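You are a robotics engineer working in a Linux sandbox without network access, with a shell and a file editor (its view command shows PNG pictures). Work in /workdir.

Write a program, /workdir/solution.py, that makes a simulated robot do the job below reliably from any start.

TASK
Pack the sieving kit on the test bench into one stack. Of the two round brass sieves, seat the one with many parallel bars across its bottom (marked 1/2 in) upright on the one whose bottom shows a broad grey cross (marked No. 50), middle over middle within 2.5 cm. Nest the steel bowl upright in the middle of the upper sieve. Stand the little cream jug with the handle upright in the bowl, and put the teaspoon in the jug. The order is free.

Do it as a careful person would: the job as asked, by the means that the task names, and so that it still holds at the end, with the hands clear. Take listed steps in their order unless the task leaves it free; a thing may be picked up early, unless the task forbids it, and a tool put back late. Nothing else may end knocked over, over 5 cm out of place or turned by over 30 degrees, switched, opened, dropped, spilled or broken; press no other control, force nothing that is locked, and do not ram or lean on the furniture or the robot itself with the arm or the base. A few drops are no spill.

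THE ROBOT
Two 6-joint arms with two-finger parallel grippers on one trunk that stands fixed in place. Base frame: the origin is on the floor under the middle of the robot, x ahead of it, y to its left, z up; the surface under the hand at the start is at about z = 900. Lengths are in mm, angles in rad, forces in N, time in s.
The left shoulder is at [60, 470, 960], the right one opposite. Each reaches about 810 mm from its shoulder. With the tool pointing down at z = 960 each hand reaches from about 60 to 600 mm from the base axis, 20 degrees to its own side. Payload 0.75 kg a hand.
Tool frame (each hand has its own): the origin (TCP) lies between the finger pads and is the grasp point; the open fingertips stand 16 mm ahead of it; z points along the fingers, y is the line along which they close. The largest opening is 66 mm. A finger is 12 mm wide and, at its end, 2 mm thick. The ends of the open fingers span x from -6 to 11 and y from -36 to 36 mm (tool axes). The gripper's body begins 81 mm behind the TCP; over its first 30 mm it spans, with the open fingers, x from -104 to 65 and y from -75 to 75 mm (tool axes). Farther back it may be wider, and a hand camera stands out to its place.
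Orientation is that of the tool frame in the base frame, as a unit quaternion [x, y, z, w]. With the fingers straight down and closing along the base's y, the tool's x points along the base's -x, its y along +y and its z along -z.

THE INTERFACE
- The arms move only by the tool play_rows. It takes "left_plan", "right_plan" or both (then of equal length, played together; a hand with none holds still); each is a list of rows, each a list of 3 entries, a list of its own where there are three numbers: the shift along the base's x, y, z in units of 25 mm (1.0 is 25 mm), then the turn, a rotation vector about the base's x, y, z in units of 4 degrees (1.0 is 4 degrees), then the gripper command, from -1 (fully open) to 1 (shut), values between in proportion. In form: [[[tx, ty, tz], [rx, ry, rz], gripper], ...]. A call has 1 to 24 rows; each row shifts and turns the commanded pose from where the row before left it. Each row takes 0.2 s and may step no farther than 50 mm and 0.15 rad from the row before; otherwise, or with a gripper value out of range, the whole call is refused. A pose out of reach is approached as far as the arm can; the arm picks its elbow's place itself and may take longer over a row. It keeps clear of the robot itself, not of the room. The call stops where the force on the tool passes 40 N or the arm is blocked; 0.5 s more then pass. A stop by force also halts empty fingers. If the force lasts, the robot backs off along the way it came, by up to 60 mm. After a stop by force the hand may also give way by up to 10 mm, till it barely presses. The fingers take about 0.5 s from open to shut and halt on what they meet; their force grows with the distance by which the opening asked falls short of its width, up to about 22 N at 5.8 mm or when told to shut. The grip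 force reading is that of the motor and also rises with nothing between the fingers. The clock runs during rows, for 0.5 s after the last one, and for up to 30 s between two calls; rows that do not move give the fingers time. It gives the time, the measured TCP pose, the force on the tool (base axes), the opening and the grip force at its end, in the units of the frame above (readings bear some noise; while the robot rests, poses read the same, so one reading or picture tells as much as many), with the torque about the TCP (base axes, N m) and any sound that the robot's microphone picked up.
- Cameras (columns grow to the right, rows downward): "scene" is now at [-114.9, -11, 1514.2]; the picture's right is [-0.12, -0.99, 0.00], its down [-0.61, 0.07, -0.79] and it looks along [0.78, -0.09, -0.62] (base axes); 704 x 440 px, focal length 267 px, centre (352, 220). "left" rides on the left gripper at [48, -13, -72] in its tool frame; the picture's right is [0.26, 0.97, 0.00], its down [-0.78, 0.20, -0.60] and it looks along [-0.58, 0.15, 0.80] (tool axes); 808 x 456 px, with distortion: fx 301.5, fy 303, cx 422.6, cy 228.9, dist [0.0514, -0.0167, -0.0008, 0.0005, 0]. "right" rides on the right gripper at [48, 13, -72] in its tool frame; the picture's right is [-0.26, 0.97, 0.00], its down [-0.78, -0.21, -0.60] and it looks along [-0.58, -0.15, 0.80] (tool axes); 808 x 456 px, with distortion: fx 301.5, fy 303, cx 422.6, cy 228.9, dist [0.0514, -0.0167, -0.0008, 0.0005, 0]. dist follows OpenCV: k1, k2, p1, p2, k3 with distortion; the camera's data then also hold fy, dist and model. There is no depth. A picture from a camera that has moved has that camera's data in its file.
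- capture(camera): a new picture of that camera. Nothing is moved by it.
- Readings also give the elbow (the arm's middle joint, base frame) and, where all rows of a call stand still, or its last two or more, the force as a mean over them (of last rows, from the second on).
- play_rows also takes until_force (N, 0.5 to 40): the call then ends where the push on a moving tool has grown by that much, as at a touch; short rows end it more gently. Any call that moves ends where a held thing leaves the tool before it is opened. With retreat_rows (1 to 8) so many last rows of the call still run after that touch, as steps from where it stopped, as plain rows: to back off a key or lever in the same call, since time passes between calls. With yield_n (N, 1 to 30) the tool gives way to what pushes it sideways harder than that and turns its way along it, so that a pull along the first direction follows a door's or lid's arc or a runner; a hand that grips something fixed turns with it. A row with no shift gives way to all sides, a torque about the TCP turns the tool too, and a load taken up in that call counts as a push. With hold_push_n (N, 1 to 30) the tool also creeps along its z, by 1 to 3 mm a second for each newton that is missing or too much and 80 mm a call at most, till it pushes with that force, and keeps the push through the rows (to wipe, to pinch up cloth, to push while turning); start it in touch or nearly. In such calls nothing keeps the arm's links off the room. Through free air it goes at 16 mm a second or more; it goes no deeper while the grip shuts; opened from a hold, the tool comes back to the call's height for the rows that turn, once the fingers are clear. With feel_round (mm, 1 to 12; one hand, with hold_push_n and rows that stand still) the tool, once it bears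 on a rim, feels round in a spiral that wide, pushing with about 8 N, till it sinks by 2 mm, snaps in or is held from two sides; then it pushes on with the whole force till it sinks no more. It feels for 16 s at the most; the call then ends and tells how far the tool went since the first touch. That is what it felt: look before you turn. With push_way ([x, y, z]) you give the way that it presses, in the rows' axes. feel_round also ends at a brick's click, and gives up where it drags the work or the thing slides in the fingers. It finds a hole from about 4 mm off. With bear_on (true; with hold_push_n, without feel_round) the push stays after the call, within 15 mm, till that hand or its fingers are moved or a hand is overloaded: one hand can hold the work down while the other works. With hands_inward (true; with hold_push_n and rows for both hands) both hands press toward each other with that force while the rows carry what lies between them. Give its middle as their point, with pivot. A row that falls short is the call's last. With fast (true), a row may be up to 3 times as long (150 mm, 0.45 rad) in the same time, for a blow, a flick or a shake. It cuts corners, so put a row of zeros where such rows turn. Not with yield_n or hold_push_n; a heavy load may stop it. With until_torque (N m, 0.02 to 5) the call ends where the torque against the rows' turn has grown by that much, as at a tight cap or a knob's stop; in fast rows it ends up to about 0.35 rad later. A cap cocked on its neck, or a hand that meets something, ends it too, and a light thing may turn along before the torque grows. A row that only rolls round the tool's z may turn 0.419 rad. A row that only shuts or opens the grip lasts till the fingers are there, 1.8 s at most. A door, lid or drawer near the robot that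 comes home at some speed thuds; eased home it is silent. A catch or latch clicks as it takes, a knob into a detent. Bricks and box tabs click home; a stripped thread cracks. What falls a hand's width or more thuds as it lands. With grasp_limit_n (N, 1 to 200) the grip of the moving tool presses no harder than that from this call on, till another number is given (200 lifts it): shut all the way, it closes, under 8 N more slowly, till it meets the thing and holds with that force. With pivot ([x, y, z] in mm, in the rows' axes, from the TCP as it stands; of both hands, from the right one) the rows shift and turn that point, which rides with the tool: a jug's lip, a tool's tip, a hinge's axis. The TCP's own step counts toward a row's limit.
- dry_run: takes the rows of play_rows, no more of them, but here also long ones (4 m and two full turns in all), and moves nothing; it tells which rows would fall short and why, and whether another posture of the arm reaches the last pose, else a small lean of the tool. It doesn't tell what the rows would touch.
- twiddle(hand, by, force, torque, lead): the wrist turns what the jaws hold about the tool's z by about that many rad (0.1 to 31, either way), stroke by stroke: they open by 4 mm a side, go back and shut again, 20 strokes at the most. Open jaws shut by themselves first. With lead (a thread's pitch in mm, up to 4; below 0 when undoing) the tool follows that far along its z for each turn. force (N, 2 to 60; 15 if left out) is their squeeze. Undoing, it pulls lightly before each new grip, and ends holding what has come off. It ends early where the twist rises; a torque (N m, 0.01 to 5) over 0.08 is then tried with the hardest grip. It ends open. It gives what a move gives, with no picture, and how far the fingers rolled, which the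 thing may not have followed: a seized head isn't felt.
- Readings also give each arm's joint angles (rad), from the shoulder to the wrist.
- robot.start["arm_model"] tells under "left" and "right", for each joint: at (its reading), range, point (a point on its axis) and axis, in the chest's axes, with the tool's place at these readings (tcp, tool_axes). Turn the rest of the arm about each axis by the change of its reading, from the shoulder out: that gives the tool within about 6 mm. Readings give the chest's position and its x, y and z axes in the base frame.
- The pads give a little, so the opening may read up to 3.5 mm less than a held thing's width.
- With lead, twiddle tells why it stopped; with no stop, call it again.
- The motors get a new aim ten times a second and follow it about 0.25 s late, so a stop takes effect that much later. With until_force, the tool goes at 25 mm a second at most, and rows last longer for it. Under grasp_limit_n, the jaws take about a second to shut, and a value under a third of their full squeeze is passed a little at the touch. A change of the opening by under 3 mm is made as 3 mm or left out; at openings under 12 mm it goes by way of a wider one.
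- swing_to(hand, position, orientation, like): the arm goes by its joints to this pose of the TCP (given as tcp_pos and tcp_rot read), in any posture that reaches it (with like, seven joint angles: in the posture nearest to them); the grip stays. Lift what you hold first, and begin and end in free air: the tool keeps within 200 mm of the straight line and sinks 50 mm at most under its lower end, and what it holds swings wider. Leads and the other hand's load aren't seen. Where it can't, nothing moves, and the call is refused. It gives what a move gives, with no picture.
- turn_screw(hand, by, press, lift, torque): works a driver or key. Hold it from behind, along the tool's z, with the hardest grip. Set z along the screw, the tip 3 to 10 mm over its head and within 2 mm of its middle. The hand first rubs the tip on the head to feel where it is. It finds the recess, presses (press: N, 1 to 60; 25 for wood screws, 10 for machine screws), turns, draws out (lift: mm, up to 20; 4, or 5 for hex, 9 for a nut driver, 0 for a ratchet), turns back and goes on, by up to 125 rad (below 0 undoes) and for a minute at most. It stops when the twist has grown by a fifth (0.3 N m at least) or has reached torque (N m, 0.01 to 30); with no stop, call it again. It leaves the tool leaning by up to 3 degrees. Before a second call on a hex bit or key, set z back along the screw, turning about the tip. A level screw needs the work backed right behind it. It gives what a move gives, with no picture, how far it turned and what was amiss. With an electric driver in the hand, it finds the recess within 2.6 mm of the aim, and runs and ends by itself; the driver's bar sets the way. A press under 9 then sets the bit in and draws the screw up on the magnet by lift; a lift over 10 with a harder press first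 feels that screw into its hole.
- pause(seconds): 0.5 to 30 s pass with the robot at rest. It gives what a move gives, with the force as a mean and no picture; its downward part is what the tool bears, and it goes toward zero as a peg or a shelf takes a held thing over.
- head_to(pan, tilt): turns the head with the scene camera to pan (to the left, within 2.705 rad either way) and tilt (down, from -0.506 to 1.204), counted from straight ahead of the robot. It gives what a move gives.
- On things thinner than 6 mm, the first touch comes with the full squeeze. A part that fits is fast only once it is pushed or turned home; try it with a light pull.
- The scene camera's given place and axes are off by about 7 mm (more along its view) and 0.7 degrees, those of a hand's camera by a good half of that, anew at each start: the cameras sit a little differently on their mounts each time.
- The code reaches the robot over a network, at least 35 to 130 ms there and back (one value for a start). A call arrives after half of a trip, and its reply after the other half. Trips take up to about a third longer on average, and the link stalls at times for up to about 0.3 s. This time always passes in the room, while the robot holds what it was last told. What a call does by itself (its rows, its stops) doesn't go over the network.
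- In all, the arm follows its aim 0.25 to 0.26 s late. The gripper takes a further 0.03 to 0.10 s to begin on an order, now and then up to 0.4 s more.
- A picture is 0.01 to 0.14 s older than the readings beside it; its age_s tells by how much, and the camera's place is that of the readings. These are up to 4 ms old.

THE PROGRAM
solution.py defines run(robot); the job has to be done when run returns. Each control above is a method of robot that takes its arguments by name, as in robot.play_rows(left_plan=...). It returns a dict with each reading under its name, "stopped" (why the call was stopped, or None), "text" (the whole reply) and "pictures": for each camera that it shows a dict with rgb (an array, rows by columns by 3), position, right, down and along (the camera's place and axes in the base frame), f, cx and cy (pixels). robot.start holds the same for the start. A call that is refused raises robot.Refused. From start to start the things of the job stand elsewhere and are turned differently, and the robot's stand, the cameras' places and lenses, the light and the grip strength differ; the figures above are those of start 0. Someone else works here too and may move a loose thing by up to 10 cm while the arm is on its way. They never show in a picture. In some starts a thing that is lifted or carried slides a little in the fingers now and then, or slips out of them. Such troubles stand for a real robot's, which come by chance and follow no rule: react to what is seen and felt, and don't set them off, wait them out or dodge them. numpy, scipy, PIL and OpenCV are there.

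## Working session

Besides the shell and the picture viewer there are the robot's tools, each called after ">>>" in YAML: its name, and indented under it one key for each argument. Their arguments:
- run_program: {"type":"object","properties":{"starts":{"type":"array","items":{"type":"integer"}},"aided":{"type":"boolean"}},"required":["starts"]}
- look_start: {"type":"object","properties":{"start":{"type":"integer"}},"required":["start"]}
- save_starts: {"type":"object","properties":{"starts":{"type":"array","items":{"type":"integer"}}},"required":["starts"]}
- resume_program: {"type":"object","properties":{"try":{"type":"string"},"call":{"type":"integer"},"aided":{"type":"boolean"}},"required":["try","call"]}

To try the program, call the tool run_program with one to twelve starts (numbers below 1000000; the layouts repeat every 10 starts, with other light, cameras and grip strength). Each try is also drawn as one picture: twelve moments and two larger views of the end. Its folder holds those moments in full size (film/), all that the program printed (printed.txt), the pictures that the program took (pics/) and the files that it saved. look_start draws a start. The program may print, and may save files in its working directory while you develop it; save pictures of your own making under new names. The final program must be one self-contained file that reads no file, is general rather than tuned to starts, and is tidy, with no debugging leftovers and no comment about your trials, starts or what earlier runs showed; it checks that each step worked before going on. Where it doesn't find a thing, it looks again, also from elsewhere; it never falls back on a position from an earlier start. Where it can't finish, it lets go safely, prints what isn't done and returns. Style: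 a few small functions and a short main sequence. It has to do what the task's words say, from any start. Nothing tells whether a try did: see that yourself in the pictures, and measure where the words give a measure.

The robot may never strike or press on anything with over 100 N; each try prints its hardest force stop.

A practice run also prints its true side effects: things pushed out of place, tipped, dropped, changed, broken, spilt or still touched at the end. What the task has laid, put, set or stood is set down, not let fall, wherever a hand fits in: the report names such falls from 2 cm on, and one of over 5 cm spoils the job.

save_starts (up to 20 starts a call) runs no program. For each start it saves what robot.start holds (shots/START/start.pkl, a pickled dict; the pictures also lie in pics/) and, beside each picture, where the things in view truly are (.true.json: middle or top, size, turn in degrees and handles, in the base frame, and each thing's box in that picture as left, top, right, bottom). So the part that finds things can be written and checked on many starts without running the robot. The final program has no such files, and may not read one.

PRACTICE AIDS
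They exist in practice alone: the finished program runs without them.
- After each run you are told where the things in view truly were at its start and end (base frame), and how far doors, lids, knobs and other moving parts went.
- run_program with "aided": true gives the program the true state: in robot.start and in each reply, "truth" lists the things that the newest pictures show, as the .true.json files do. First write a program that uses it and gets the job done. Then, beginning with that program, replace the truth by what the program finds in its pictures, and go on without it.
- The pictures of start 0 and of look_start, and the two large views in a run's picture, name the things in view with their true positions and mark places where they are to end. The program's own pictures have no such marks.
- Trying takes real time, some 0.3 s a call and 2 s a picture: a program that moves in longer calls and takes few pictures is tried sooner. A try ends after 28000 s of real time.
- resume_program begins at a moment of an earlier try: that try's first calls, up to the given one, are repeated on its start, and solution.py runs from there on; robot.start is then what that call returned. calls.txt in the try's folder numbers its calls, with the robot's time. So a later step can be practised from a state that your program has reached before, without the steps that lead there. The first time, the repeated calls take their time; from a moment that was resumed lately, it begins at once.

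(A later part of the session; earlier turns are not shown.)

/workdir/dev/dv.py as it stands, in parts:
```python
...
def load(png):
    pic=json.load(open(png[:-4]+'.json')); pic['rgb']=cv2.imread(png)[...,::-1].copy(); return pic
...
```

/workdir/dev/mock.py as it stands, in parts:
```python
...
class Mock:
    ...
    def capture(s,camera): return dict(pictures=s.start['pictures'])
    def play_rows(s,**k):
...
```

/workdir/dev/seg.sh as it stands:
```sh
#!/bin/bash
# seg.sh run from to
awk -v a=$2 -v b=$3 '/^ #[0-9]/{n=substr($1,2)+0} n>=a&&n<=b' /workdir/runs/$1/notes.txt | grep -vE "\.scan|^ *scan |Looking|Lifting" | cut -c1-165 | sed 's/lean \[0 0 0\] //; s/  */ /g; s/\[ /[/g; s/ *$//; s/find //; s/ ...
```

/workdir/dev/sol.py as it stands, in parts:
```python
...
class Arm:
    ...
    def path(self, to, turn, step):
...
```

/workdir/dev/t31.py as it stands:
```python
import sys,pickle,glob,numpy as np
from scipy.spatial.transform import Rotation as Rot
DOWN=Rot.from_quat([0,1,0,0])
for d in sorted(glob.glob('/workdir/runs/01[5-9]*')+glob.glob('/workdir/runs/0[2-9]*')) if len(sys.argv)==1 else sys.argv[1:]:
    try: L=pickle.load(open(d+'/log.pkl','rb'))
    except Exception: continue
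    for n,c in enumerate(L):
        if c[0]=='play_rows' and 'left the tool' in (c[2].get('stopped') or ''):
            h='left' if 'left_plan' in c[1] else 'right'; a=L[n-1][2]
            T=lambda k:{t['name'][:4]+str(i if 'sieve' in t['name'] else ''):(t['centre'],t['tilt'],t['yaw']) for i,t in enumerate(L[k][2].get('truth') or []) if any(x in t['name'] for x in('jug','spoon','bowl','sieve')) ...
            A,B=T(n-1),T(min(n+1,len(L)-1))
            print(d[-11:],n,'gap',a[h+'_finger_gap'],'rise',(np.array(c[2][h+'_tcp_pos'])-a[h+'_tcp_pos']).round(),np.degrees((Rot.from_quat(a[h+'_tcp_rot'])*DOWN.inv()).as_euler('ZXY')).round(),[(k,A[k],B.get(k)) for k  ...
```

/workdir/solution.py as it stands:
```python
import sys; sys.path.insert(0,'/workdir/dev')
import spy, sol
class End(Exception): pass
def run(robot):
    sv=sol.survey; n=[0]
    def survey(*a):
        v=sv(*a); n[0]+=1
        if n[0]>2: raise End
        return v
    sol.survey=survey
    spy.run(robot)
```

```bash
cd /workdir; for r in 033_start202 034_start201; do dev/seg.sh $r 0 99 | sed -n '/== stack/,$p'; done
```

```text
== stack [right, left, jug, bowl]
 #5 l d [11 -257 -30] at [260 217 1127] F [-6 8 -7] gap 66.0
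 [s6] bowl q0.76 [431 -8 956] d[1 0 0] ERR [-11 8 1] true [442 -16 956] tilt 0 yaw -147.0
 [l7] bowl q0.69 [443 -14 965] d[12 -6 9] lean [-2 1 0] ERR [1 2 10] true [442 -16 956] tilt 0 yaw -147.0
 shift [-15. -1. -3.] skew [2.5 -1.1 0. ]
 plan ((-1, 0, 32), array([30., 70., 50.]))
 #8 r d [130 172 -62] at [376 -300 1099] F [-12 -2 -6] gap 66.0
 #9 r d [6 2 -48] at [386 -298 1058] F [2 -1 7] gap 66.0
 [s10] jug q0.72 [388 -243 900] d[0 0 0] lean [0 0 100] ERR [-8 12 1] true [396 -255 900] tilt 0 yaw 101.0
 [r11] jug q0.63 [371 -263 895] d[-17 -20 -5] lean [-1 3 0] ERR [-25 -8 -4] true [396 -255 900] tilt 0 yaw 101.0
 shift [-7. 17. 2.] skew [0.8 -3.2 0. ]
 #12 r d [-6 0 -58] at [381 -298 1002] F [1 -1 8] gap 66.0
 [r13] jug q0.75 [386 -244 900] d[-2 -1 0] lean [-1 0 0] ERR [-9 11 0] true [396 -255 900] tilt 0 yaw 101.0
 shift [-6. 17. 1.] skew [1.5 -3.4 -0. ]
 #14 r d [0 4 -10] at [381 -293 990] F [2 -1 7] gap 66.0
 #15 r d [4 11 -20] at [386 -285 970] F [1 -2 6] gap 66.0
 #16 r d [4 14 -21] at [388 -270 949] F [2 -1 6] gap 66.0
 #17 r d [5 9 -18] at [393 -260 930] F [3 -1 6] gap 66.0
 #18 r d [0 0 0] at [393 -260 929] F [-4 -3 1] gap 60.9
 #19 r d [0 0 145] at [395 -259 1055] F [2 1 -11] gap 60.9
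 #20 r d [-2 -1 18] at [394 -260 1074] F [2 1 -9] gap 60.9
 #21 r d [41 231 0] at [433 -30 1083] F [-16 -20 -13] gap 60.9
 [s22, l23] bowl q0.63 [430 -8 956] d[-1 0 0] ERR [-12 8 1] true [442 -16 956] tilt 0 yaw -147.0
 [s22, l23] jug q0.32 [429 -15 1053] d[0 -1 -1] lean [-1 0 80] ERR [-6 8 -1] true [435 -22 1054] tilt 0 yaw 83.0
 #24 r d [0 3 -36] at [436 -25 1043] F [9 10 5] gap 60.2
 #25 r d [-3 -2 -24] at [432 -26 1002] F [17 21 2] gap 60.2
 [s26, l27] bowl q0.46 [429 -8 956] d[-1 0 0] ERR [-13 8 1] true [442 -16 956] tilt 0 yaw -147.0
 [s26, l27] jug q0.29 [431 -14 972] d[3 -2 0] lean [-3 0 80] ERR [-5 4 -1] true [436 -17 972] tilt 2 yaw 86.0
 #28 r d [-2 0 2] at [428 -24 1004] F [17 20 2] gap 60.2
 #29 r PUSH 3.3s [0 0 0] at [429 -25 993] F [12 15 10] gap 60.2
 [s30, l31] bowl q0.37 [431 -9 956] d[2 -1 0] ERR [-9 8 -1] true [440 -17 958] tilt 2 yaw -146.0
 [s30, l31] jug q0.32 [429 -11 965] d[0 -2 2] lean [1 -2 80] ERR [-5 6 -1] true [434 -17 966] tilt 3 yaw 85.0
== let_go [right]
 #32 r d [0 0 0] at [430 -25 994] F [12 15 10] gap 64.6
 #33 r d [0 0 30] at [427 -28 1007] F [-3 -4 -8] gap 66.0
 #34 r d [3 2 62] at [431 -23 1071] F [-6 -5 -9] gap 66.0
== survey []
 #35 l d [-11 256 31] at [248 468 1162] F [-7 -1 -11] gap 66.0
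 #36 r d [-181 -447 87] at [251 -468 1175] F [3 1 -6] gap 66.0
Traceback (most recent call last):
 File "/workdir/dev/spy.py", line 78, in run
 File "/workdir/dev/sol.py", line 796, in run
 File "/workdir/dev/spy.py", line 58, in g
 File "solution.py", line 8, in survey
<run_path>.End

== stack [right, left, jug, bowl]
 #5 l d [-9 -223 -31] at [242 249 1133] F [0 1 6] gap 65.3
 [s6] bowl q0.76 [417 29 956] d[0 0 0] ERR [-13 -2 0] true [430 31 956] tilt 0 yaw -94.0
 [l7] bowl q0.71 [433 35 957] d[16 6 1] lean [-1 -1 0] ERR [3 4 1] true [430 31 956] tilt 0 yaw -94.0
 shift [-14. -7. 4.] skew [0.5 0.7 0. ]
 plan ((-1, 0, 46), array([40., 30., 50.]))
 #8 r d [59 216 -88] at [308 -255 1087] F [0 1 6] gap 66.0
 #9 r d [3 1 -54] at [310 -253 1034] F [-1 0 8] gap 66.0
 [s10] jug q0.64 [364 -222 900] d[0 1 0] ERR [-3 2 1] true [368 -225 900] tilt 0 yaw 3.0
 [r11] jug q0.69 [354 -242 903] d[-10 -19 3] lean [-3 -1 0] ERR [-13 -18 4] true [368 -225 900] tilt 0 yaw 3.0
 shift [-2. 5. 0.] skew [2.8 0.9 0. ]
 #12 r d [15 2 -34] at [325 -252 1001] F [0 1 8] gap 66.0
 [r13] jug q0.71 [364 -224 900] d[0 -1 0] ERR [-3 1 0] true [368 -225 900] tilt 0 yaw 3.0
 shift [-2. 6. 0.] skew [3. 0.7 0. ]
 #14 r d [6 3 -8] at [330 -250 990] F [-3 -2 4] gap 66.0
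 #15 r d [1 1 3] at [331 -251 989] F [-8 -8 -4] gap 66.0
 #16 r d [0 2 3] at [332 -250 990] F [-5 -8 -4] gap 66.0
 #17 r d [11 8 -14] at [342 -242 979] F [-7 -6 0] gap 66.0
 #18 r d [14 7 -19] at [354 -236 959] F [-8 -8 -1] gap 66.0
 #19 r d [11 6 -13] at [366 -230 945] F [-9 -8 1] gap 66.0
 #20 r d [0 0 0] at [367 -229 945] F [-7 -6 0] gap 64.7
 #21 r d [0 0 145] at [371 -225 1076] F [1 2 -10] gap 64.7
 #22 r d [46 247 0] at [417 18 1084] F [-13 -19 -11] gap 64.7
 [s23, l24] bowl q0.58 [416 29 956] d[-1 0 0] ERR [-14 -2 0] true [430 31 956] tilt 0 yaw -94.0
 [s23, l24] jug q0.30 [407 24 1041] d[-6 -1 3] lean [1 0 20] ERR [-11 -1 1] true [419 25 1040] tilt 1 yaw 24.0
 #25 r d [4 5 -32] at [420 24 1059] F [2 1 5] gap 64.7
 #26 r d [1 -1 -28] at [421 24 1030] F [2 2 6] gap 64.7
 [s27, l28] bowl q0.45 [415 30 956] d[-1 1 0] ERR [-15 -1 0] true [430 31 956] tilt 0 yaw -94.0
 [s27, l28] jug q0.34 [409 29 989] d[-3 1 1] lean [0 0 20] ERR [-14 -2 2] true [423 31 986] tilt 1 yaw 24.0
 #29 r d [2 0 -16] at [421 25 1014] F [2 3 6] gap 64.7
 #30 r PUSH 3.4s [0 0 0] at [424 27 1003] F [8 12 14] gap 64.7
 [s31, l32] bowl q0.44 [417 30 956] d[2 0 0] ERR [-13 -2 0] true [430 32 956] tilt 0 yaw -94.0
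 [s31, l32] jug q0.23 [416 32 960] d[4 -2 -2] lean [2 -1 20] ERR [-9 -3 0] true [425 35 960] tilt 0 yaw 24.0
== let_go [right]
 #33 r d [0 0 0] at [423 26 999] F [4 6 10] gap 66.0
 #34 r d [0 0 30] at [422 24 1012] F [-8 -14 -7] gap 66.0
 #35 r d [1 2 61] at [423 28 1073] F [-9 -11 -8] gap 66.0
== survey []
 #36 l d [8 223 31] at [248 468 1160] F [-7 -1 -13] gap 65.3
 #37 r d [-173 -498 86] at [256 -470 1170] F [2 0 -8] gap 66.0
Traceback (most recent call last):
 File "/workdir/dev/spy.py", line 78, in run
 File "/workdir/dev/sol.py", line 796, in run
 File "/workdir/dev/spy.py", line 58, in g
 File "solution.py", line 8, in survey
<run_path>.End
```

```bash
cd /workdir; python dev/t31.py | cut -c1-330; grep -c "" /dev/null; for r in runs/023* runs/030*; do echo $r $(grep -c "left the tool" $r/printed.txt); done
```

```text
/016_start1 126 gap 61.0 rise [-0.  1. 70.] [ 80.  -0. -45.] []
/017_start7 102 gap 65.9 rise [-82. 443.  35.] [-68.   2. -29.] [('teas', ([461.0, -94.0, 908.0], 43, 19.0), ([463.0, -99.0, 907.0], 18, 20.0))]
020_start42 71 gap 2.9 rise [ 0.  0. 71.] [-80.   9.  -2.] [('test0', ([478.0, 190.0, 939.0], 8, -12.0), ([475.0, 198.0, 926.0], 0, -11.0))]
020_start42 95 gap 4.0 rise [-0.  0. 73.] [-80.   8.  -3.] [('test0', ([471.0, 197.0, 930.0], 2, -12.0), ([460.0, 200.0, 926.0], 0, -10.0))]
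020_start42 185 gap 64.1 rise [  5.   3. 135.] [ 40.   2. -37.] [('crea', ([399.0, -243.0, 938.0], 0, 96.0), ([393.0, -277.0, 25.0], 86, 89.0)), ('teas', ([414.0, -241.0, 967.0], 65, -135.0), ([376.0, -359.0, 8.0], 176, -168.0))]
022_start42 18 gap 61.9 rise [  2.   1. 132.] [ 70.   4. -39.] [('crea', ([397.0, -241.0, 938.0], 0, 97.0), ([281.0, -211.0, 31.0], 88, -155.0)), ('teas', ([409.0, -243.0, 962.0], 58, -134.0), ([394.0, -420.0, 907.0], 16, 148.0))]
025_start58 135 gap 60.5 rise [  2.   3. 108.] [ 10.  -5. -34.] [('crea', ([413.0, -249.0, 937.0], 0, 0.0), ([339.0, -221.0, 943.0], 88, 54.0)), ('teas', ([416.0, -236.0, 966.0], 65, -129.0), ([134.0, -168.0, 53.0], 18, 24.0))]
025_start58 232 gap 55.1 rise [-1. -1. 70.] [-20.  -3. -28.] [('crea', ([339.0, -222.0, 943.0], 88, 55.0), ([359.0, -227.0, 937.0], 0, -114.0))]
026_start58 18 gap 3.6 rise [ 2.  2. 99.] [-10.  -4. -16.] [('crea', ([405.0, -239.0, 942.0], 8, 19.0), ([428.0, -349.0, 931.0], 88, 17.0)), ('teas', ([386.0, -232.0, 968.0], 69, -89.0), ([438.0, -392.0, 909.0], 13, 116.0))]
0
runs/023_start44 0
runs/023_start45 0
runs/023_start46 0
runs/023_start47 0
runs/023_start48 0
runs/030_start200 0
runs/030_start201 2
runs/030_start202 1
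runs/030_start203 0
runs/030_start204 0
runs/030_start205 0
```

```bash
cd /workdir; cat > dev/probe1.py <<'E'
import numpy as np
from scipy.spatial.transform import Rotation as Rot
DOWN=Rot.from_quat([0,1,0,0])
def show(tag,r):
    T={t['name'][:4]:(t['centre'],t['tilt'],t['yaw']) for t in r.get('truth') or [] if any(x in t['name'] for x in('jug','spoon'))}
    print(tag,'t',r['time'],np.round(r['right_tcp_pos']),np.degrees((Rot.from_quat(r['right_tcp_rot'])*DOWN.inv()).as_euler('ZXY')).round(),'gap',r['right_finger_gap'],'gf',r['right_grasp_force'],T,(r.get('stopped') or '')[:60])
def run(robot):
    show('start',robot.start)
    show('cap',robot.capture(camera='right'))
    r=robot.play_rows(right_plan=[[[0,0,14.5/25],[0,0,0],1]]*10); show('lift',r)
    show('cap',robot.capture(camera='right'))
    show('cap',robot.capture(camera='scene'))
E
cp dev/probe1.py solution.py
```

```text
(no output)
```

>>> resume_program:
  try: "030_start202"
  call: 138
  aided: true

```text
start 202: the program crashed; ended at 195 s after 1 calls; force stops 0; side effects: creamer jug is still touched; picture: runs/035_start202/film.png
truly, at the start (base frame, mm): test sieve middle [480.0, 210.0, 926.0], turned 0.0 degrees; test sieve middle [442.0, -18.0, 926.0], turned -85.0 degrees; weighing bowl middle [438.0, -396.0, 930.0], turned 172.0 degrees; creamer jug middle [394.0, -242.0, 937.0], turned 98.0 degrees; teaspoon middle [460.0, -165.0, 907.0], turned 0.0 degrees; pan of damp stone middle [460.0, 440.0, 952.0], turned -87.0 degrees; pan of damp stone middle [460.0, 440.0, 917.0], turned -90.0 degrees; tin of asphalt binder middle [460.0, 610.0, 927.0], turned 0.0 degrees; asphalt core middle [460.0, 720.0, 931.0], turned 0.0 degrees; sample cup middle [610.0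, 440.0, 955.0], turned 0.0 degrees; sample oven power switch middle [556.0, 665.0, 957.0], turned to -12.0 degrees (shut -12.0, open 12.0); sample oven door middle [545.0, 773.0, 1137.0], turned to 0.0 degrees (shut 0.0, open 110.0); gauge plunger middle [705.0, -100.0, 1093.0], slid to -0.0 (shut 0.0, open 75.0)
truly, at the end (base frame, mm): test sieve middle [442.0, -22.0, 978.0], turned -28.0 degrees; test sieve middle [442.0, -18.0, 926.0], turned -85.0 degrees; weighing bowl middle [442.0, -16.0, 986.0], turned -147.0 degrees; creamer jug middle [397.0, -241.0, 937.0], turned 99.0 degrees; teaspoon middle [416.0, -242.0, 967.0], turned -137.0 degrees; bench balance tare key middle [599.0, -455.0, 938.0], slid to -0.0 (shut 0.0, open 3.0); bags drawer middle [540.0, -200.0, 696.0], slid to 0.0 (shut 0.0, open 368.0); pan of damp stone middle [460.0, 440.0, 952.0], turned -87.0 degrees; bench balance middle [710.0, -390.0, 929.0], turned -90.0 degrees; pan of damp stone middle [460.0, 440.0, 917.0], turned -90.0 degrees; core height gauge middle [730.0, -100.0, 1040.0], turned -90.0 degrees; gauge plunger middle [705.0, -100.0, 1093.0], slid to -0.0 (shut 0.0, open 75.0); hot plate dial middle [634.0, 185.0, 939.0], turned to 0.0 degrees (shut 0.0, open 140.0); sample cup middle [610.0, 440.0, 955.0], turned 0.0 degrees
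truly, parts that move: sample oven power switch turns from -12 (shut) to 12 (open) degrees: -12 at the start, -12 to -12 on the way, -12 at the end; sample oven door turns from 0 (shut) to 110 (open) degrees: 0 at the start, 0 to 0 on the way, 0 at the end; gauge plunger slides from 0 (shut) to 75 (open) mm: -0 at the start, -0 to -0 on the way, -0 at the end; bench balance tare key slides from 0 (shut) to 3 (open) mm: -0 at the start, -0 to -0 on the way, -0 at the end; hot plate dial turns from 0 (shut) to 140 (open) degrees: 0 at the start, 0 to 0 on the way, 0 at the end; bags drawer slides from 0 (shut) to 368 (open) mm: 0 at the start, 0 to 0 on the way, 0 at the end
start t 194.5 [ 394. -262.  930.] [ 70.   3. -28.] gap 61.2 gf 24.0 {'crea': ([397.0, -241.0, 937.0], 0, 99.0), 'teas': ([416.0, -242.0, 967.0], 65, -137.0)} 
Traceback (most recent call last):
  File "solution.py", line 9, in run
    show('cap',robot.capture(camera='right'))
    ~~~~^^^^^^^^^^^^^^^^^^^^^^^^^^^^^^^^^^^^^
  File "solution.py", line 6, in show
    print(tag,'t',r['time'],np.round(r['right_tcp_pos']),np.degrees((Rot.from_quat(r['right_tcp_rot'])*DOWN.inv()).as_euler('ZXY')).round(),'gap',r['right_finger_gap'],'gf',r['right_grasp_force'],T,(r.get('stopped') or '')[:60])
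                  ~^^^^^^^^
KeyError: 'time'
```

```bash
cd /workdir; python - <<'E'
s=open('dev/probe1.py').read()
s=s.replace("    print(tag,'t'","    if 'time' not in r: return print(tag,T)\n    print(tag,'t'")
open('dev/probe1.py','w').write(s)
E
cp dev/probe1.py solution.py
```

```text
(no output)
```

>>> resume_program:
  try: "030_start202"
  call: 138
  aided: true

```text
start 202: the program ran to its end; ended at 198 s after 4 calls; force stops 0; side effects: creamer jug tipped; creamer jug was dropped, not set down; creamer jug was let fall 9 cm into its place; picture: runs/036_start202/film.png
truly, at the start (base frame, mm): test sieve middle [480.0, 210.0, 926.0], turned 0.0 degrees; test sieve middle [442.0, -18.0, 926.0], turned -85.0 degrees; weighing bowl middle [438.0, -396.0, 930.0], turned 172.0 degrees; creamer jug middle [394.0, -242.0, 937.0], turned 98.0 degrees; teaspoon middle [460.0, -165.0, 907.0], turned 0.0 degrees; pan of damp stone middle [460.0, 440.0, 952.0], turned -87.0 degrees; pan of damp stone middle [460.0, 440.0, 917.0], turned -90.0 degrees; tin of asphalt binder middle [460.0, 610.0, 927.0], turned 0.0 degrees; asphalt core middle [460.0, 720.0, 931.0], turned 0.0 degrees; sample cup middle [610.0, 440.0, 955.0], turned 0.0 degrees; sample oven power switch middle [556.0, 665.0, 957.0], turned to -12.0 degrees (shut -12.0, open 12.0); sample oven door middle [545.0, 773.0, 1137.0], turned to 0.0 degrees (shut 0.0, open 110.0); gauge plunger middle [705.0, -100.0, 1093.0], slid to -0.0 (shut 0.0, open 75.0)
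truly, at the end (base frame, mm): test sieve middle [442.0, -22.0, 978.0], turned -28.0 degrees; test sieve middle [442.0, -18.0, 926.0], turned -85.0 degrees; weighing bowl middle [442.0, -16.0, 986.0], turned -147.0 degrees; creamer jug middle [526.0, -314.0, 925.0], turned -6.0 degrees; teaspoon middle [510.0, -259.0, 911.0], turned -71.0 degrees; bench balance tare key middle [599.0, -455.0, 938.0], slid to -0.0 (shut 0.0, open 3.0); pan of damp stone middle [460.0, 440.0, 952.0], turned -87.0 degrees; gauge plunger middle [705.0, -100.0, 1093.0], slid to -0.0 (shut 0.0, open 75.0); pan of damp stone middle [460.0, 440.0, 917.0], turned -90.0 degrees; bench balance middle [710.0, -390.0, 929.0], turned -90.0 degrees; core height gauge middle [730.0, -100.0, 1040.0], turned -90.0 degrees; bags drawer middle [540.0, -200.0, 696.0], slid to 0.0 (shut 0.0, open 368.0); hot plate dial middle [634.0, 185.0, 939.0], turned to 0.0 degrees (shut 0.0, open 140.0); sample cup middle [610.0, 440.0, 955.0], turned 0.0 degrees
truly, parts that move: sample oven power switch turns from -12 (shut) to 12 (open) degrees: -12 at the start, -12 to -12 on the way, -12 at the end; sample oven door turns from 0 (shut) to 110 (open) degrees: 0 at the start, 0 to 0 on the way, 0 at the end; gauge plunger slides from 0 (shut) to 75 (open) mm: -0 at the start, -0 to -0 on the way, -0 at the end; bench balance tare key slides from 0 (shut) to 3 (open) mm: -0 at the start, -0 to -0 on the way, -0 at the end; bags drawer slides from 0 (shut) to 368 (open) mm: 0 at the start, 0 to 0 on the way, 0 at the end; hot plate dial turns from 0 (shut) to 140 (open) degrees: 0 at the start, 0 to 0 on the way, 0 at the end
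start t 194.5 [ 394. -262.  930.] [ 70.   3. -28.] gap 61.2 gf 24.0 {'crea': ([397.0, -241.0, 937.0], 0, 99.0), 'teas': ([416.0, -242.0, 967.0], 65, -137.0)} 
cap {'crea': ([397.0, -241.0, 937.0], 0, 99.0), 'teas': ([416.0, -242.0, 967.0], 65, -137.0)}
lift t 197.9 [ 395. -260. 1060.] [ 70.   5. -26.] gap 0.0 gf 18.8 {'crea': ([526.0, -314.0, 925.0], 86, -6.0), 'teas': ([510.0, -259.0, 911.0], 26, -71.0)} stopped in row 10 (right hand): the held thing left the tool
cap {'crea': ([526.0, -314.0, 925.0], 86, -6.0), 'teas': ([510.0, -259.0, 911.0], 26, -71.0)}
cap {'crea': ([526.0, -314.0, 925.0], 86, -6.0), 'teas': ([510.0, -259.0, 911.0], 26, -71.0)}
```

```bash
cd /workdir; python - <<'E'
s=open('dev/probe1.py').read()
s=s[:s.index('def run')]+'''def run(robot):
    show('start',robot.start)
    for k in range(10):
        r=robot.play_rows(right_plan=[[[0,0,14.5/25],[0,0,0],1]]); show('lift',r)
        if r['stopped']: break
'''
open('dev/probe2.py','w').write(s)
E
cp dev/probe2.py solution.py
```

```text
(no output)
```

>>> resume_program:
  try: "030_start202"
  call: 138
  aided: true

```text
start 202: the program ran to its end; ended at 202 s after 10 calls; force stops 0; side effects: creamer jug is still touched; picture: runs/037_start202/film.png
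truly, at the start (base frame, mm): test sieve middle [480.0, 210.0, 926.0], turned 0.0 degrees; test sieve middle [442.0, -18.0, 926.0], turned -85.0 degrees; weighing bowl middle [438.0, -396.0, 930.0], turned 172.0 degrees; creamer jug middle [394.0, -242.0, 937.0], turned 98.0 degrees; teaspoon middle [460.0, -165.0, 907.0], turned 0.0 degrees; pan of damp stone middle [460.0, 440.0, 952.0], turned -87.0 degrees; pan of damp stone middle [460.0, 440.0, 917.0], turned -90.0 degrees; tin of asphalt binder middle [460.0, 610.0, 927.0], turned 0.0 degrees; asphalt core middle [460.0, 720.0, 931.0], turned 0.0 degrees; sample cup middle [610.0, 440.0, 955.0], turned 0.0 degrees; sample oven power switch middle [556.0, 665.0, 957.0], turned to -12.0 degrees (shut -12.0, open 12.0); sample oven door middle [545.0, 773.0, 1137.0], turned to 0.0 degrees (shut 0.0, open 110.0); gauge plunger middle [705.0, -100.0, 1093.0], slid to -0.0 (shut 0.0, open 75.0)
truly, at the end (base frame, mm): test sieve middle [442.0, -22.0, 978.0], turned -28.0 degrees; test sieve middle [442.0, -18.0, 926.0], turned -85.0 degrees; weighing bowl middle [442.0, -16.0, 986.0], turned -147.0 degrees; creamer jug middle [397.0, -237.0, 1063.0], turned 101.0 degrees; teaspoon middle [417.0, -237.0, 1091.0], turned -140.0 degrees; bench balance tare key middle [599.0, -455.0, 938.0], slid to -0.0 (shut 0.0, open 3.0); pan of damp stone middle [460.0, 440.0, 952.0], turned -87.0 degrees; gauge plunger middle [705.0, -100.0, 1093.0], slid to -0.0 (shut 0.0, open 75.0); pan of damp stone middle [460.0, 440.0, 917.0], turned -90.0 degrees; bench balance middle [710.0, -390.0, 929.0], turned -90.0 degrees; core height gauge middle [730.0, -100.0, 1040.0], turned -90.0 degrees; bags drawer middle [540.0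, -200.0, 696.0], slid to 0.0 (shut 0.0, open 368.0); hot plate dial middle [634.0, 185.0, 939.0], turned to 0.0 degrees (shut 0.0, open 140.0); sample cup middle [610.0, 440.0, 955.0], turned 0.0 degrees
truly, parts that move: sample oven power switch turns from -12 (shut) to 12 (open) degrees: -12 at the start, -12 to -12 on the way, -12 at the end; sample oven door turns from 0 (shut) to 110 (open) degrees: 0 at the start, 0 to 0 on the way, 0 at the end; gauge plunger slides from 0 (shut) to 75 (open) mm: -0 at the start, -0 to -0 on the way, -0 at the end; bench balance tare key slides from 0 (shut) to 3 (open) mm: -0 at the start, -0 to -0 on the way, -0 at the end; bags drawer slides from 0 (shut) to 368 (open) mm: 0 at the start, 0 to 0 on the way, 0 at the end; hot plate dial turns from 0 (shut) to 140 (open) degrees: 0 at the start, 0 to 0 on the way, 0 at the end
start t 194.5 [ 394. -262.  930.] [ 70.   3. -28.] gap 61.2 gf 24.0 {'crea': ([397.0, -241.0, 937.0], 0, 99.0), 'teas': ([416.0, -242.0, 967.0], 65, -137.0)} 
lift t 195.3 [ 390. -262.  931.] [ 70.   4. -27.] gap 61.2 gf 23.9 {'crea': ([394.0, -242.0, 938.0], 2, 100.0), 'teas': ([413.0, -242.0, 967.0], 64, -139.0)} 
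lift t 196.0 [ 389. -262.  939.] [ 70.   5. -26.] gap 61.2 gf 24.2 {'crea': ([393.0, -241.0, 946.0], 3, 100.0), 'teas': ([413.0, -241.0, 975.0], 63, -140.0)} 
lift t 196.8 [ 390. -262.  954.] [ 70.   5. -26.] gap 61.2 gf 23.9 {'crea': ([393.0, -241.0, 961.0], 3, 100.0), 'teas': ([413.0, -241.0, 989.0], 63, -140.0)} 
lift t 197.6 [ 390. -262.  968.] [ 70.   5. -26.] gap 61.2 gf 23.9 {'crea': ([394.0, -240.0, 975.0], 3, 100.0), 'teas': ([414.0, -241.0, 1003.0], 63, -140.0)} 
lift t 198.3 [ 390. -262.  982.] [ 70.   5. -26.] gap 61.2 gf 23.9 {'crea': ([394.0, -240.0, 990.0], 3, 100.0), 'teas': ([414.0, -240.0, 1018.0], 63, -140.0)} 
lift t 199.1 [ 391. -261.  997.] [ 70.   5. -26.] gap 61.2 gf 23.8 {'crea': ([394.0, -239.0, 1005.0], 3, 100.0), 'teas': ([414.0, -239.0, 1033.0], 63, -140.0)} 
lift t 199.8 [ 392. -261. 1011.] [ 70.   5. -26.] gap 61.2 gf 24.1 {'crea': ([395.0, -238.0, 1019.0], 3, 100.0), 'teas': ([416.0, -239.0, 1047.0], 63, -140.0)} 
lift t 200.6 [ 394. -260. 1026.] [ 70.   5. -26.] gap 61.2 gf 23.5 {'crea': ([396.0, -238.0, 1034.0], 3, 100.0), 'teas': ([416.0, -238.0, 1062.0], 64, -140.0)} 
lift t 201.4 [ 394. -260. 1040.] [ 70.   5. -26.] gap 61.2 gf 23.9 {'crea': ([396.0, -238.0, 1048.0], 3, 100.0), 'teas': ([416.0, -238.0, 1076.0], 64, -140.0)} 
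lift t 202.1 [ 395. -260. 1054.] [ 70.   5. -26.] gap 61.2 gf 24.4 {'crea': ([397.0, -237.0, 1062.0], 3, 101.0), 'teas': ([417.0, -237.0, 1091.0], 64, -140.0)}
```

```bash
cd /workdir; python - <<'E'
s=open('dev/probe1.py').read()
s=s.replace("[0,0,0],1]]*10)","[0,0,0],1]]*10,grasp_limit_n=7)")
open('solution.py','w').write(s)
E
```

```text
(no output)
```

>>> resume_program:
  try: "030_start202"
  call: 138
  aided: true

```text
start 202: the program ran to its end; ended at 197 s after 4 calls; force stops 0; side effects: creamer jug is still touched; picture: runs/038_start202/film.png
truly, at the start (base frame, mm): test sieve middle [480.0, 210.0, 926.0], turned 0.0 degrees; test sieve middle [442.0, -18.0, 926.0], turned -85.0 degrees; weighing bowl middle [438.0, -396.0, 930.0], turned 172.0 degrees; creamer jug middle [394.0, -242.0, 937.0], turned 98.0 degrees; teaspoon middle [460.0, -165.0, 907.0], turned 0.0 degrees; pan of damp stone middle [460.0, 440.0, 952.0], turned -87.0 degrees; pan of damp stone middle [460.0, 440.0, 917.0], turned -90.0 degrees; tin of asphalt binder middle [460.0, 610.0, 927.0], turned 0.0 degrees; asphalt core middle [460.0, 720.0, 931.0], turned 0.0 degrees; sample cup middle [610.0, 440.0, 955.0], turned 0.0 degrees; sample oven power switch middle [556.0, 665.0, 957.0], turned to -12.0 degrees (shut -12.0, open 12.0); sample oven door middle [545.0, 773.0, 1137.0], turned to 0.0 degrees (shut 0.0, open 110.0); gauge plunger middle [705.0, -100.0, 1093.0], slid to -0.0 (shut 0.0, open 75.0)
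truly, at the end (base frame, mm): test sieve middle [442.0, -22.0, 978.0], turned -28.0 degrees; test sieve middle [442.0, -18.0, 926.0], turned -85.0 degrees; weighing bowl middle [442.0, -16.0, 986.0], turned -147.0 degrees; creamer jug middle [398.0, -237.0, 1065.0], turned 101.0 degrees; teaspoon middle [418.0, -237.0, 1093.0], turned -139.0 degrees; bench balance tare key middle [599.0, -455.0, 938.0], slid to -0.0 (shut 0.0, open 3.0); pan of damp stone middle [460.0, 440.0, 952.0], turned -87.0 degrees; gauge plunger middle [705.0, -100.0, 1093.0], slid to -0.0 (shut 0.0, open 75.0); pan of damp stone middle [460.0, 440.0, 917.0], turned -90.0 degrees; bench balance middle [710.0, -390.0, 929.0], turned -90.0 degrees; core height gauge middle [730.0, -100.0, 1040.0], turned -90.0 degrees; bags drawer middle [540.0, -200.0, 696.0], slid to 0.0 (shut 0.0, open 368.0); hot plate dial middle [634.0, 185.0, 939.0], turned to 0.0 degrees (shut 0.0, open 140.0); sample cup middle [610.0, 440.0, 955.0], turned 0.0 degrees
truly, parts that move: sample oven power switch turns from -12 (shut) to 12 (open) degrees: -12 at the start, -12 to -12 on the way, -12 at the end; sample oven door turns from 0 (shut) to 110 (open) degrees: 0 at the start, 0 to 0 on the way, 0 at the end; gauge plunger slides from 0 (shut) to 75 (open) mm: -0 at the start, -0 to -0 on the way, -0 at the end; bench balance tare key slides from 0 (shut) to 3 (open) mm: -0 at the start, -0 to -0 on the way, -0 at the end; bags drawer slides from 0 (shut) to 368 (open) mm: 0 at the start, 0 to 0 on the way, 0 at the end; hot plate dial turns from 0 (shut) to 140 (open) degrees: 0 at the start, 0 to 0 on the way, 0 at the end
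start t 194.5 [ 394. -262.  930.] [ 70.   3. -28.] gap 61.2 gf 24.0 {'crea': ([397.0, -241.0, 937.0], 0, 99.0), 'teas': ([416.0, -242.0, 967.0], 65, -137.0)} 
cap {'crea': ([397.0, -241.0, 937.0], 0, 99.0), 'teas': ([416.0, -242.0, 967.0], 65, -137.0)}
lift t 197.2 [ 396. -260. 1056.] [ 70.   5. -26.] gap 61.5 gf 8.0 {'crea': ([398.0, -237.0, 1064.0], 2, 101.0), 'teas': ([418.0, -237.0, 1093.0], 64, -139.0)} 
cap {'crea': ([398.0, -237.0, 1065.0], 2, 101.0), 'teas': ([418.0, -237.0, 1093.0], 64, -139.0)}
cap {'crea': ([398.0, -237.0, 1065.0], 2, 101.0), 'teas': ([418.0, -237.0, 1093.0], 64, -139.0)}
```

```bash
cd /workdir; cat > dev/endure.py <<'E'
"""dev: repeated pick/lift/carry/set-down from a moment with the open fingers round the jug"""
import numpy as np
def jug(r):
    T=[t for t in r.get('truth') or [] if 'jug' in t['name']]; S=[t for t in r.get('truth') or [] if 'spoon' in t['name']]
    return (np.array(T[0]['centre']),T[0]['tilt'],T[0]['yaw'],S[0]['centre'] if S else None) if T else None
def run(robot,limit=None,short=None,cycles=14,seed=0):
    rng=np.random.default_rng(seed); r=robot.start; home=np.array(r['right_tcp_pos']); g=-1; out=[]
    def go(to,step=15,**k):
        nonlocal r
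        d=to-np.array(r['right_tcp_pos']); n=1+int(np.linalg.norm(d)/step)
        r=robot.play_rows(right_plan=[[list(d/n/25),[0,0,0],g]]*n,**k); return r['stopped']
    def rest(n,**k):
        nonlocal r
        r=robot.play_rows(right_plan=[[[0,0,0],[0,0,0],g]]*n,**k)
    for c in range(cycles):
        g=1 if short is None else 1-short/33
        rest(5+rng.integers(3),**({'grasp_limit_n':limit} if limit else {}))
        j0=jug(r); a0=np.array(r['right_tcp_pos']); line='c%d gap %.1f gf %.0f h %d:'%(c,r['right_finger_gap'],r['right_grasp_force'],j0[0][2])
        for to,step in((home+[0,0,145],15),(home+[20,70,150],25),(home+[0,0,145],25),(home+[0,0,22],15)):
            s=go(to,step); j=jug(r)
            if s or j is None:
                r2=robot.capture(camera='scene'); print('; '.join(out)); print(line,'LOST',(s or '')[:18],'from',j0[0],'now',jug(r2)); 
                return
            line+=' %d/%d'%((j[0]-j0[0]-np.array(r['right_tcp_pos'])+a0)[2],j[1])
        rest(14,hold_push_n=5,push_way=[0,0,-1]); g=-1; rest(3)
        j=jug(r); home[:2]+=(j[0]-j0[0])[:2]*0.8; go(home); go(home)
        out.append(line)
    print('; '.join(out)); print('held all')
E
cat > /tmp/mk.sh <<'E'
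#!/bin/bash
cat > /workdir/solution.py <<F
import sys; sys.path.insert(0,'/workdir/dev')
import endure
def run(robot): endure.run(robot,$1)
F
E
chmod +x /tmp/mk.sh; /tmp/mk.sh "limit=7"
```

```text
(no output)
```

>>> resume_program:
  try: "030_start202"
  call: 137
  aided: true

```text
start 202: the program ran to its end; ended at 244 s after 30 calls; force stops 0; side effects: creamer jug tipped; teaspoon on the floor; picture: runs/039_start202/film.png
truly, at the start (base frame, mm): test sieve middle [480.0, 210.0, 926.0], turned 0.0 degrees; test sieve middle [442.0, -18.0, 926.0], turned -85.0 degrees; weighing bowl middle [438.0, -396.0, 930.0], turned 172.0 degrees; creamer jug middle [394.0, -242.0, 937.0], turned 98.0 degrees; teaspoon middle [460.0, -165.0, 907.0], turned 0.0 degrees; pan of damp stone middle [460.0, 440.0, 952.0], turned -87.0 degrees; pan of damp stone middle [460.0, 440.0, 917.0], turned -90.0 degrees; tin of asphalt binder middle [460.0, 610.0, 927.0], turned 0.0 degrees; asphalt core middle [460.0, 720.0, 931.0], turned 0.0 degrees; sample cup middle [610.0, 440.0, 955.0], turned 0.0 degrees; sample oven power switch middle [556.0, 665.0, 957.0], turned to -12.0 degrees (shut -12.0, open 12.0); sample oven door middle [545.0, 773.0, 1137.0], turned to 0.0 degrees (shut 0.0, open 110.0); gauge plunger middle [705.0, -100.0, 1093.0], slid to -0.0 (shut 0.0, open 75.0)
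truly, at the end (base frame, mm): test sieve middle [442.0, -22.0, 978.0], turned -28.0 degrees; test sieve middle [442.0, -18.0, 926.0], turned -85.0 degrees; weighing bowl middle [442.0, -16.0, 986.0], turned -147.0 degrees; creamer jug middle [374.0, -264.0, 924.0], turned 166.0 degrees; pan of damp stone middle [460.0, 440.0, 952.0], turned -87.0 degrees; bags drawer middle [540.0, -200.0, 696.0], slid to 0.0 (shut 0.0, open 368.0); pan of damp stone middle [460.0, 440.0, 917.0], turned -90.0 degrees; bench balance middle [710.0, -390.0, 929.0], turned -90.0 degrees; gauge plunger middle [705.0, -100.0, 1093.0], slid to -0.0 (shut 0.0, open 75.0); core height gauge middle [730.0, -100.0, 1040.0], turned -90.0 degrees; hot plate dial middle [634.0, 185.0, 939.0], turned to 0.0 degrees (shut 0.0, open 140.0); sample cup middle [610.0, 440.0, 955.0], turned 0.0 degrees
truly, parts that move: sample oven power switch turns from -12 (shut) to 12 (open) degrees: -12 at the start, -12 to -12 on the way, -12 at the end; sample oven door turns from 0 (shut) to 110 (open) degrees: 0 at the start, 0 to 0 on the way, 0 at the end; gauge plunger slides from 0 (shut) to 75 (open) mm: -0 at the start, -0 to -0 on the way, -0 at the end; bench balance tare key slides from 0 (shut) to 3 (open) mm: -0 at the start, -0 to -0 on the way, -0 at the end; hot plate dial turns from 0 (shut) to 140 (open) degrees: 0 at the start, 0 to 0 on the way, 0 at the end; bags drawer slides from 0 (shut) to 368 (open) mm: 0 at the start, 0 to 0 on the way, 0 at the end
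c0 gap 61.9 gf 4 h 937: -29/105 -29/105 -29/106 -29/105; c1 gap 61.9 gf 5 h 924: 1/88 1/87 1/88 0/87; c2 gap 63.2 gf 7 h 924: 1/88 1/87 1/87 0/87
c3 gap 60.5 gf 7 h 924: LOST stopped in row 6 ( from [ 376. -253.  924.] now (array([ 374., -264.,  924.]), 87, 166.0, [272.0, -460.0, 8.0])
```

```bash
cd /workdir; python - <<'E'
s=open('dev/endure.py').read()
s=s.replace("cycles=14,seed=0):","cycles=25,seed=0,dz=0):").replace("    for c in range(cycles):\n","    home[2]+=dz; go(home); go(home); print('tcp',np.round(r['right_tcp_pos']))\n    for c in range(cycles):\n")
s=s.replace("rest(5+rng.integers(3)","rest(8+rng.integers(3)")
s=s.replace("""            if s or j is None:
                r2=robot.capture(camera='scene'); print('; '.join(out)); print(line,'LOST',(s or '')[:18],'from',j0[0],'now',jug(r2)); 
                return
""","""            if s or j is None or j[0][2]<j0[0][2]+3 and to[2]>home[2]+100:
                z=r['right_tcp_pos'][2]-a0[2]; j=jug(robot.capture(camera='scene')); out.append(line+' LOST %s rise %d moved %s tilt %s spoon %s'%((s or '')[:18],z,j and (j[0]-j0[0]).round(),j and j[1],j and j[3]))
                if not j or j[1]>10: print('\\n'.join(out)); return
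                home[:2]+=(j[0]-j0[0])[:2]; g=-1; go(home+[0,0,150]); go(home+[0,0,50]); go(home+[0,0,50]); go(home); go(home); break
""")
s=s.replace("""        rest(14,hold_push_n=5,push_way=[0,0,-1]); g=-1; rest(3)
        j=jug(r); home[:2]+=(j[0]-j0[0])[:2]*0.8; go(home); go(home)
        out.append(line)
    print('; '.join(out)); print('held all')""","""            odd=odd or abs((j[0]-j0[0]-np.array(r['right_tcp_pos'])+a0)[2])>2.5 or j[1]>6
        else:
            rest(14,hold_push_n=5,push_way=[0,0,-1]); g=-1; rest(3)
            j=jug(r); home[:2]+=(j[0]-j0[0])[:2]*0.8; go(home); go(home)
            if odd or c==0: out.append(line)
            if j[1]>10: print('\\n'.join(out)); print('tipped',j); return
    print('\\n'.join(out)); print('done all')""")
s=s.replace("        j0=jug(r);","        odd=False; j0=jug(r);")
open('dev/endure.py','w').write(s)
E
/tmp/mk.sh "limit=8,dz=20"
```

```text
(no output)
```

>>> resume_program:
  try: "030_start202"
  call: 137
  aided: true

```text
start 202: the program ran to its end; ended at 201 s after 5 calls; force stops 0; side effects: creamer jug tipped; creamer jug was dropped, not set down; creamer jug was let fall 12 cm into its place; picture: runs/040_start202/film.png
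truly, at the start (base frame, mm): test sieve middle [480.0, 210.0, 926.0], turned 0.0 degrees; test sieve middle [442.0, -18.0, 926.0], turned -85.0 degrees; weighing bowl middle [438.0, -396.0, 930.0], turned 172.0 degrees; creamer jug middle [394.0, -242.0, 937.0], turned 98.0 degrees; teaspoon middle [460.0, -165.0, 907.0], turned 0.0 degrees; pan of damp stone middle [460.0, 440.0, 952.0], turned -87.0 degrees; pan of damp stone middle [460.0, 440.0, 917.0], turned -90.0 degrees; tin of asphalt binder middle [460.0, 610.0, 927.0], turned 0.0 degrees; asphalt core middle [460.0, 720.0, 931.0], turned 0.0 degrees; sample cup middle [610.0, 440.0, 955.0], turned 0.0 degrees; sample oven power switch middle [556.0, 665.0, 957.0], turned to -12.0 degrees (shut -12.0, open 12.0); sample oven door middle [545.0, 773.0, 1137.0], turned to 0.0 degrees (shut 0.0, open 110.0); gauge plunger middle [705.0, -100.0, 1093.0], slid to -0.0 (shut 0.0, open 75.0)
truly, at the end (base frame, mm): test sieve middle [442.0, -22.0, 978.0], turned -28.0 degrees; test sieve middle [442.0, -18.0, 926.0], turned -85.0 degrees; weighing bowl middle [442.0, -16.0, 986.0], turned -147.0 degrees; creamer jug middle [427.0, -332.0, 943.0], turned -130.0 degrees; teaspoon middle [512.0, -407.0, 907.0], turned 138.0 degrees; bench balance tare key middle [599.0, -455.0, 938.0], slid to -0.0 (shut 0.0, open 3.0); gauge plunger middle [705.0, -100.0, 1093.0], slid to -0.0 (shut 0.0, open 75.0); pan of damp stone middle [460.0, 440.0, 952.0], turned -87.0 degrees; pan of damp stone middle [460.0, 440.0, 917.0], turned -90.0 degrees; bench balance middle [710.0, -390.0, 929.0], turned -90.0 degrees; core height gauge middle [730.0, -100.0, 1040.0], turned -90.0 degrees; hot plate dial middle [634.0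, 185.0, 939.0], turned to 0.0 degrees (shut 0.0, open 140.0); bags drawer middle [540.0, -200.0, 696.0], slid to 0.0 (shut 0.0, open 368.0); sample cup middle [610.0, 440.0, 955.0], turned 0.0 degrees
truly, parts that move: sample oven power switch turns from -12 (shut) to 12 (open) degrees: -12 at the start, -12 to -12 on the way, -12 at the end; sample oven door turns from 0 (shut) to 110 (open) degrees: 0 at the start, 0 to 0 on the way, 0 at the end; gauge plunger slides from 0 (shut) to 75 (open) mm: -0 at the start, -0 to -0 on the way, -0 at the end; bench balance tare key slides from 0 (shut) to 3 (open) mm: -0 at the start, -0 to -0 on the way, -0 at the end; bags drawer slides from 0 (shut) to 368 (open) mm: 0 at the start, 0 to 0 on the way, 0 at the end; hot plate dial turns from 0 (shut) to 140 (open) degrees: 0 at the start, 0 to 0 on the way, 0 at the end
tcp [ 392. -261.  949.]
c0 gap 64.3 gf 7 h 939: LOST stopped in row 10  rise 144 moved [ 31. -91.   4.] tilt 85 spoon [512.0, -407.0, 907.0]
```

```bash
cd /workdir; cat > dev/t38.py <<'E'
import sys,pickle,glob,numpy as np
from scipy.spatial.transform import Rotation as Rot
from collections import defaultdict
H=defaultdict(list)
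for d in sorted(glob.glob('/workdir/runs/01[5-9]*')+glob.glob('/workdir/runs/0[2-9]*')):
    try: L=pickle.load(open(d+'/log.pkl','rb'))
    except Exception: continue
    for h in('left','right'):
        cur=None
        for n,c in enumerate(L):
            if c[0]!='play_rows' or h+'_plan' not in c[1]: continue
            r=c[2]; g=c[1][h+'_plan'][-1][2]; P=np.array(r[h+'_tcp_pos']); R=Rot.from_quat(r[h+'_tcp_rot'])
            T=[t for t in r.get('truth') or [] if any(x in t['name'] for x in('jug','spoon','bowl','sieve'))]
            if g<0.99 or not T:
                if g<0.99: cur=None
                continue
            if cur is None:
                gap=r[h+'_finger_gap']
                if gap<1: continue
                def dist(t):
                    c=np.array(t['centre']); e=np.hypot(*(c-P)[:2])
                    if 'jug' in t['name']: return 0 if gap>50 else 999
                    if 'spoon' in t['name']: return abs(e-40)+abs(P[2]-917)
                    return abs(e-(99 if 'sieve' in t['name'] else 74))+abs(P[2]-c[2]-(4 if 'sieve' in t['name'] else 23))
                name=min(T,key=dist)['name']; cur=dict(d=d[-11:],n=n,seq=[],name=name,last=np.array(min(T,key=dist)['centre'])); H[name].append(cur)
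            C=[t for t in T if t['name']==cur['name']]
            if not C: continue
            if cur['seq']: t=min(C,key=lambda t:np.linalg.norm(R.inv().apply(np.array(t['centre'])-P)-cur['seq'][-1][1]))
            else: t=min(C,key=lambda t:np.linalg.norm(np.array(t['centre'])-cur['last']))
            cur['seq'].append((n,R.inv().apply(np.array(t['centre'])-P),r[h+'_finger_gap'],'hold_push_n' in c[1],'left the' in (r['stopped'] or '')))
for name,S in H.items():
    print(name,len(S))
    rows=[]
    for s in S:
        q=s['seq']; k=next((i for i,x in enumerate(q) if x[3]),len(q)); q=q[:k]
        if len(q)<2: continue
        J=[np.linalg.norm(b[1]-a[1]) for a,b in zip(q,q[1:])]
        rows.append((max(J),s['d'],s['n'],[int(round(j)) for j in J],any(x[4] for x in q)))
    rows.sort(key=lambda r:-r[0]); print('  median',round(rows[len(rows)//2][0],1))
    for r in rows[:9]: print('  ',r[1:])
E
python dev/t38.py
```

```text
test sieve 38
  median 3.5
   ('020_start42', 70, [81], True)
   ('020_start42', 94, [76], True)
   ('/017_start8', 182, [41, 2, 6, 13, 12, 2, 18, 2, 12], False)
   ('/016_start0', 138, [30, 2, 1, 6, 4], False)
   ('029_start59', 72, [2, 1, 13, 1, 1, 2], False)
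   ('024_start48', 92, [1, 0, 2, 10, 0, 1], False)
   ('/016_start0', 215, [1, 8, 1, 0, 1], False)
   ('/018_start4', 291, [7, 1, 1, 1, 8], False)
   ('020_start40', 70, [1, 1, 3, 6, 1, 1], False)
teaspoon 33
  median 5.5
   ('026_start58', 17, [232], True)
   ('/015_start0', 21, [1, 2, 1, 1, 1, 1, 2, 31, 7], False)
   ('029_start57', 51, [6, 14, 5, 1, 4, 2, 1, 3], False)
   ('/018_start7', 27, [3, 1, 13, 2, 2, 4, 1, 1, 1, 1, 2, 2], False)
   ('/020_start7', 29, [2, 1, 12, 1, 2, 3, 1, 1, 2, 2, 1], False)
   ('024_start44', 62, [1, 12, 1, 2, 1, 1, 1, 1], False)
   ('/018_start4', 129, [1, 1, 1, 1, 12, 1, 1, 1, 1, 1, 1, 1], False)
   ('025_start54', 27, [0, 11, 2, 0, 1, 1, 1], False)
   ('/016_start3', 20, [2, 1, 11, 2, 2, 4, 1, 2, 1, 2, 3, 1, 4, 2, 1, 2, 1, 2, 2, 1], False)
weighing bowl 34
  median 5.6
   ('029_start60', 105, [19, 0, 9, 1, 1, 1], False)
   ('020_start40', 105, [17, 0, 13, 1, 1, 1], False)
   ('/017_start7', 232, [8, 14, 1, 1, 1, 1, 0, 1, 1, 1, 11, 6, 2], False)
   ('/018_start5', 100, [14, 2, 1, 1, 1], False)
   ('029_start57', 126, [8, 13, 1, 4, 1, 0], False)
   ('/018_start7', 158, [8, 11, 1, 1, 1, 1, 1, 0, 1, 1, 12, 6, 2], False)
   ('/018_start7', 212, [8, 11, 1, 2, 1, 1], False)
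   ('/018_start7', 104, [9, 11, 2, 1, 0, 0, 0, 1, 1, 1, 11, 6, 2], False)
   ('/020_start7', 105, [9, 11, 1, 4, 1, 1], False)
creamer jug 39
  median 4.3
   ('020_start42', 184, [1028], True)
   ('022_start42', 17, [1000], True)
   ('025_start58', 134, [129], True)
   ('025_start58', 231, [78], True)
   ('/016_start1', 125, [69], True)
   ('020_start43', 138, [8, 1, 11, 1, 1, 1], False)
   ('025_start53', 136, [6, 1, 11, 2, 2, 1], False)
   ('/016_start3', 145, [8, 1, 10, 2, 3, 0], False)
   ('/017_start2', 147, [7, 1, 2, 1, 1, 1], False)
```

```bash
cd /workdir; sed -n 96,112p runs/030_start202/calls.txt | tr '\n' ';'; python - <<'E'
s=open('dev/endure.py').read()
s=s.replace("def jug(r):\n    T=[t for t in r.get('truth') or [] if 'jug' in t['name']]","NAME='jug'\ndef jug(r):\n    T=[t for t in r.get('truth') or [] if NAME in t['name']]")
s=s.replace("dz=0):","dz=0,name='jug',up=145,opened=66,tol=2.5,tilt=6):\n    global NAME; NAME=name")
s=s.replace("g=-1","g=1-opened/33")
s=s.replace("(home+[0,0,145],15),(home+[20,70,150],25),(home+[0,0,145],25)","(home+[0,0,up],15),(home+[10,30,up+5],25),(home+[0,0,up],25)")
s=s.replace("to[2]>home[2]+100","to[2]>home[2]+up-1").replace(">2.5 or j[1]>6",">tol or j[1]>tilt").replace("go(home+[0,0,150])","go(home+[0,0,up+5])")
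open('dev/endure.py','w').write(s)
E
/tmp/mk.sh "name='bowl',up=160,opened=36,tol=14,tilt=12,cycles=16"; python - <<'E'
import pickle
L=pickle.load(open('/workdir/runs/016_start1/log.pkl','rb'))
for n in range(123,130):
    r=L[n][2]; print(n,L[n][0],r.get('right_tcp_pos'),r.get('right_finger_gap'),[(t['centre'],t['tilt']) for t in r.get('truth') or [] if 'jug' in t['name']],(r.get('stopped') or '')[:30], len(L[n][1].get('right_plan',[])))
E
```

```text
96 134.7 s capture;97 135.2 s capture;98 137.1 s play_rows;99 137.2 s capture;100 139.2 s play_rows;101 139.9 s play_rows;102 140.9 s play_rows;103 141.8 s play_rows;104 142.8 s play_rows;105 144.3 s play_rows;106 147.1 s play_rows;107 151.9 s play_rows;108 151.9 s capture;109 152.0 s capture;110 154.4 s play_rows;111 155.6 s play_rows;112 155.7 s capture;123 play_rows [362.0, -241.0, 976.2] 66.0 [([381.0, -224.0, 937.0], 0)]  2
124 play_rows [364.3, -227.1, 959.4] 66.0 [([380.0, -224.0, 937.0], 0)]  2
125 play_rows [364.5, -226.7, 958.9] 61.0 [([378.0, -223.0, 937.0], 0)]  4
126 play_rows [364.3, -225.8, 1028.8] 0.0 [([378.0, -220.0, 937.0], 0)] stopped in row 6 (right hand): 10
127 play_rows [364.3, -225.8, 1028.9] 0.0 [([378.0, -220.0, 937.0], 0)]  0
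128 play_rows [364.4, -225.8, 1028.9] 22.1 [([378.0, -220.0, 937.0], 0)]  3
129 play_rows [365.0, -225.9, 1047.6] 22.1 [([378.0, -220.0, 937.0], 0)]  3
```

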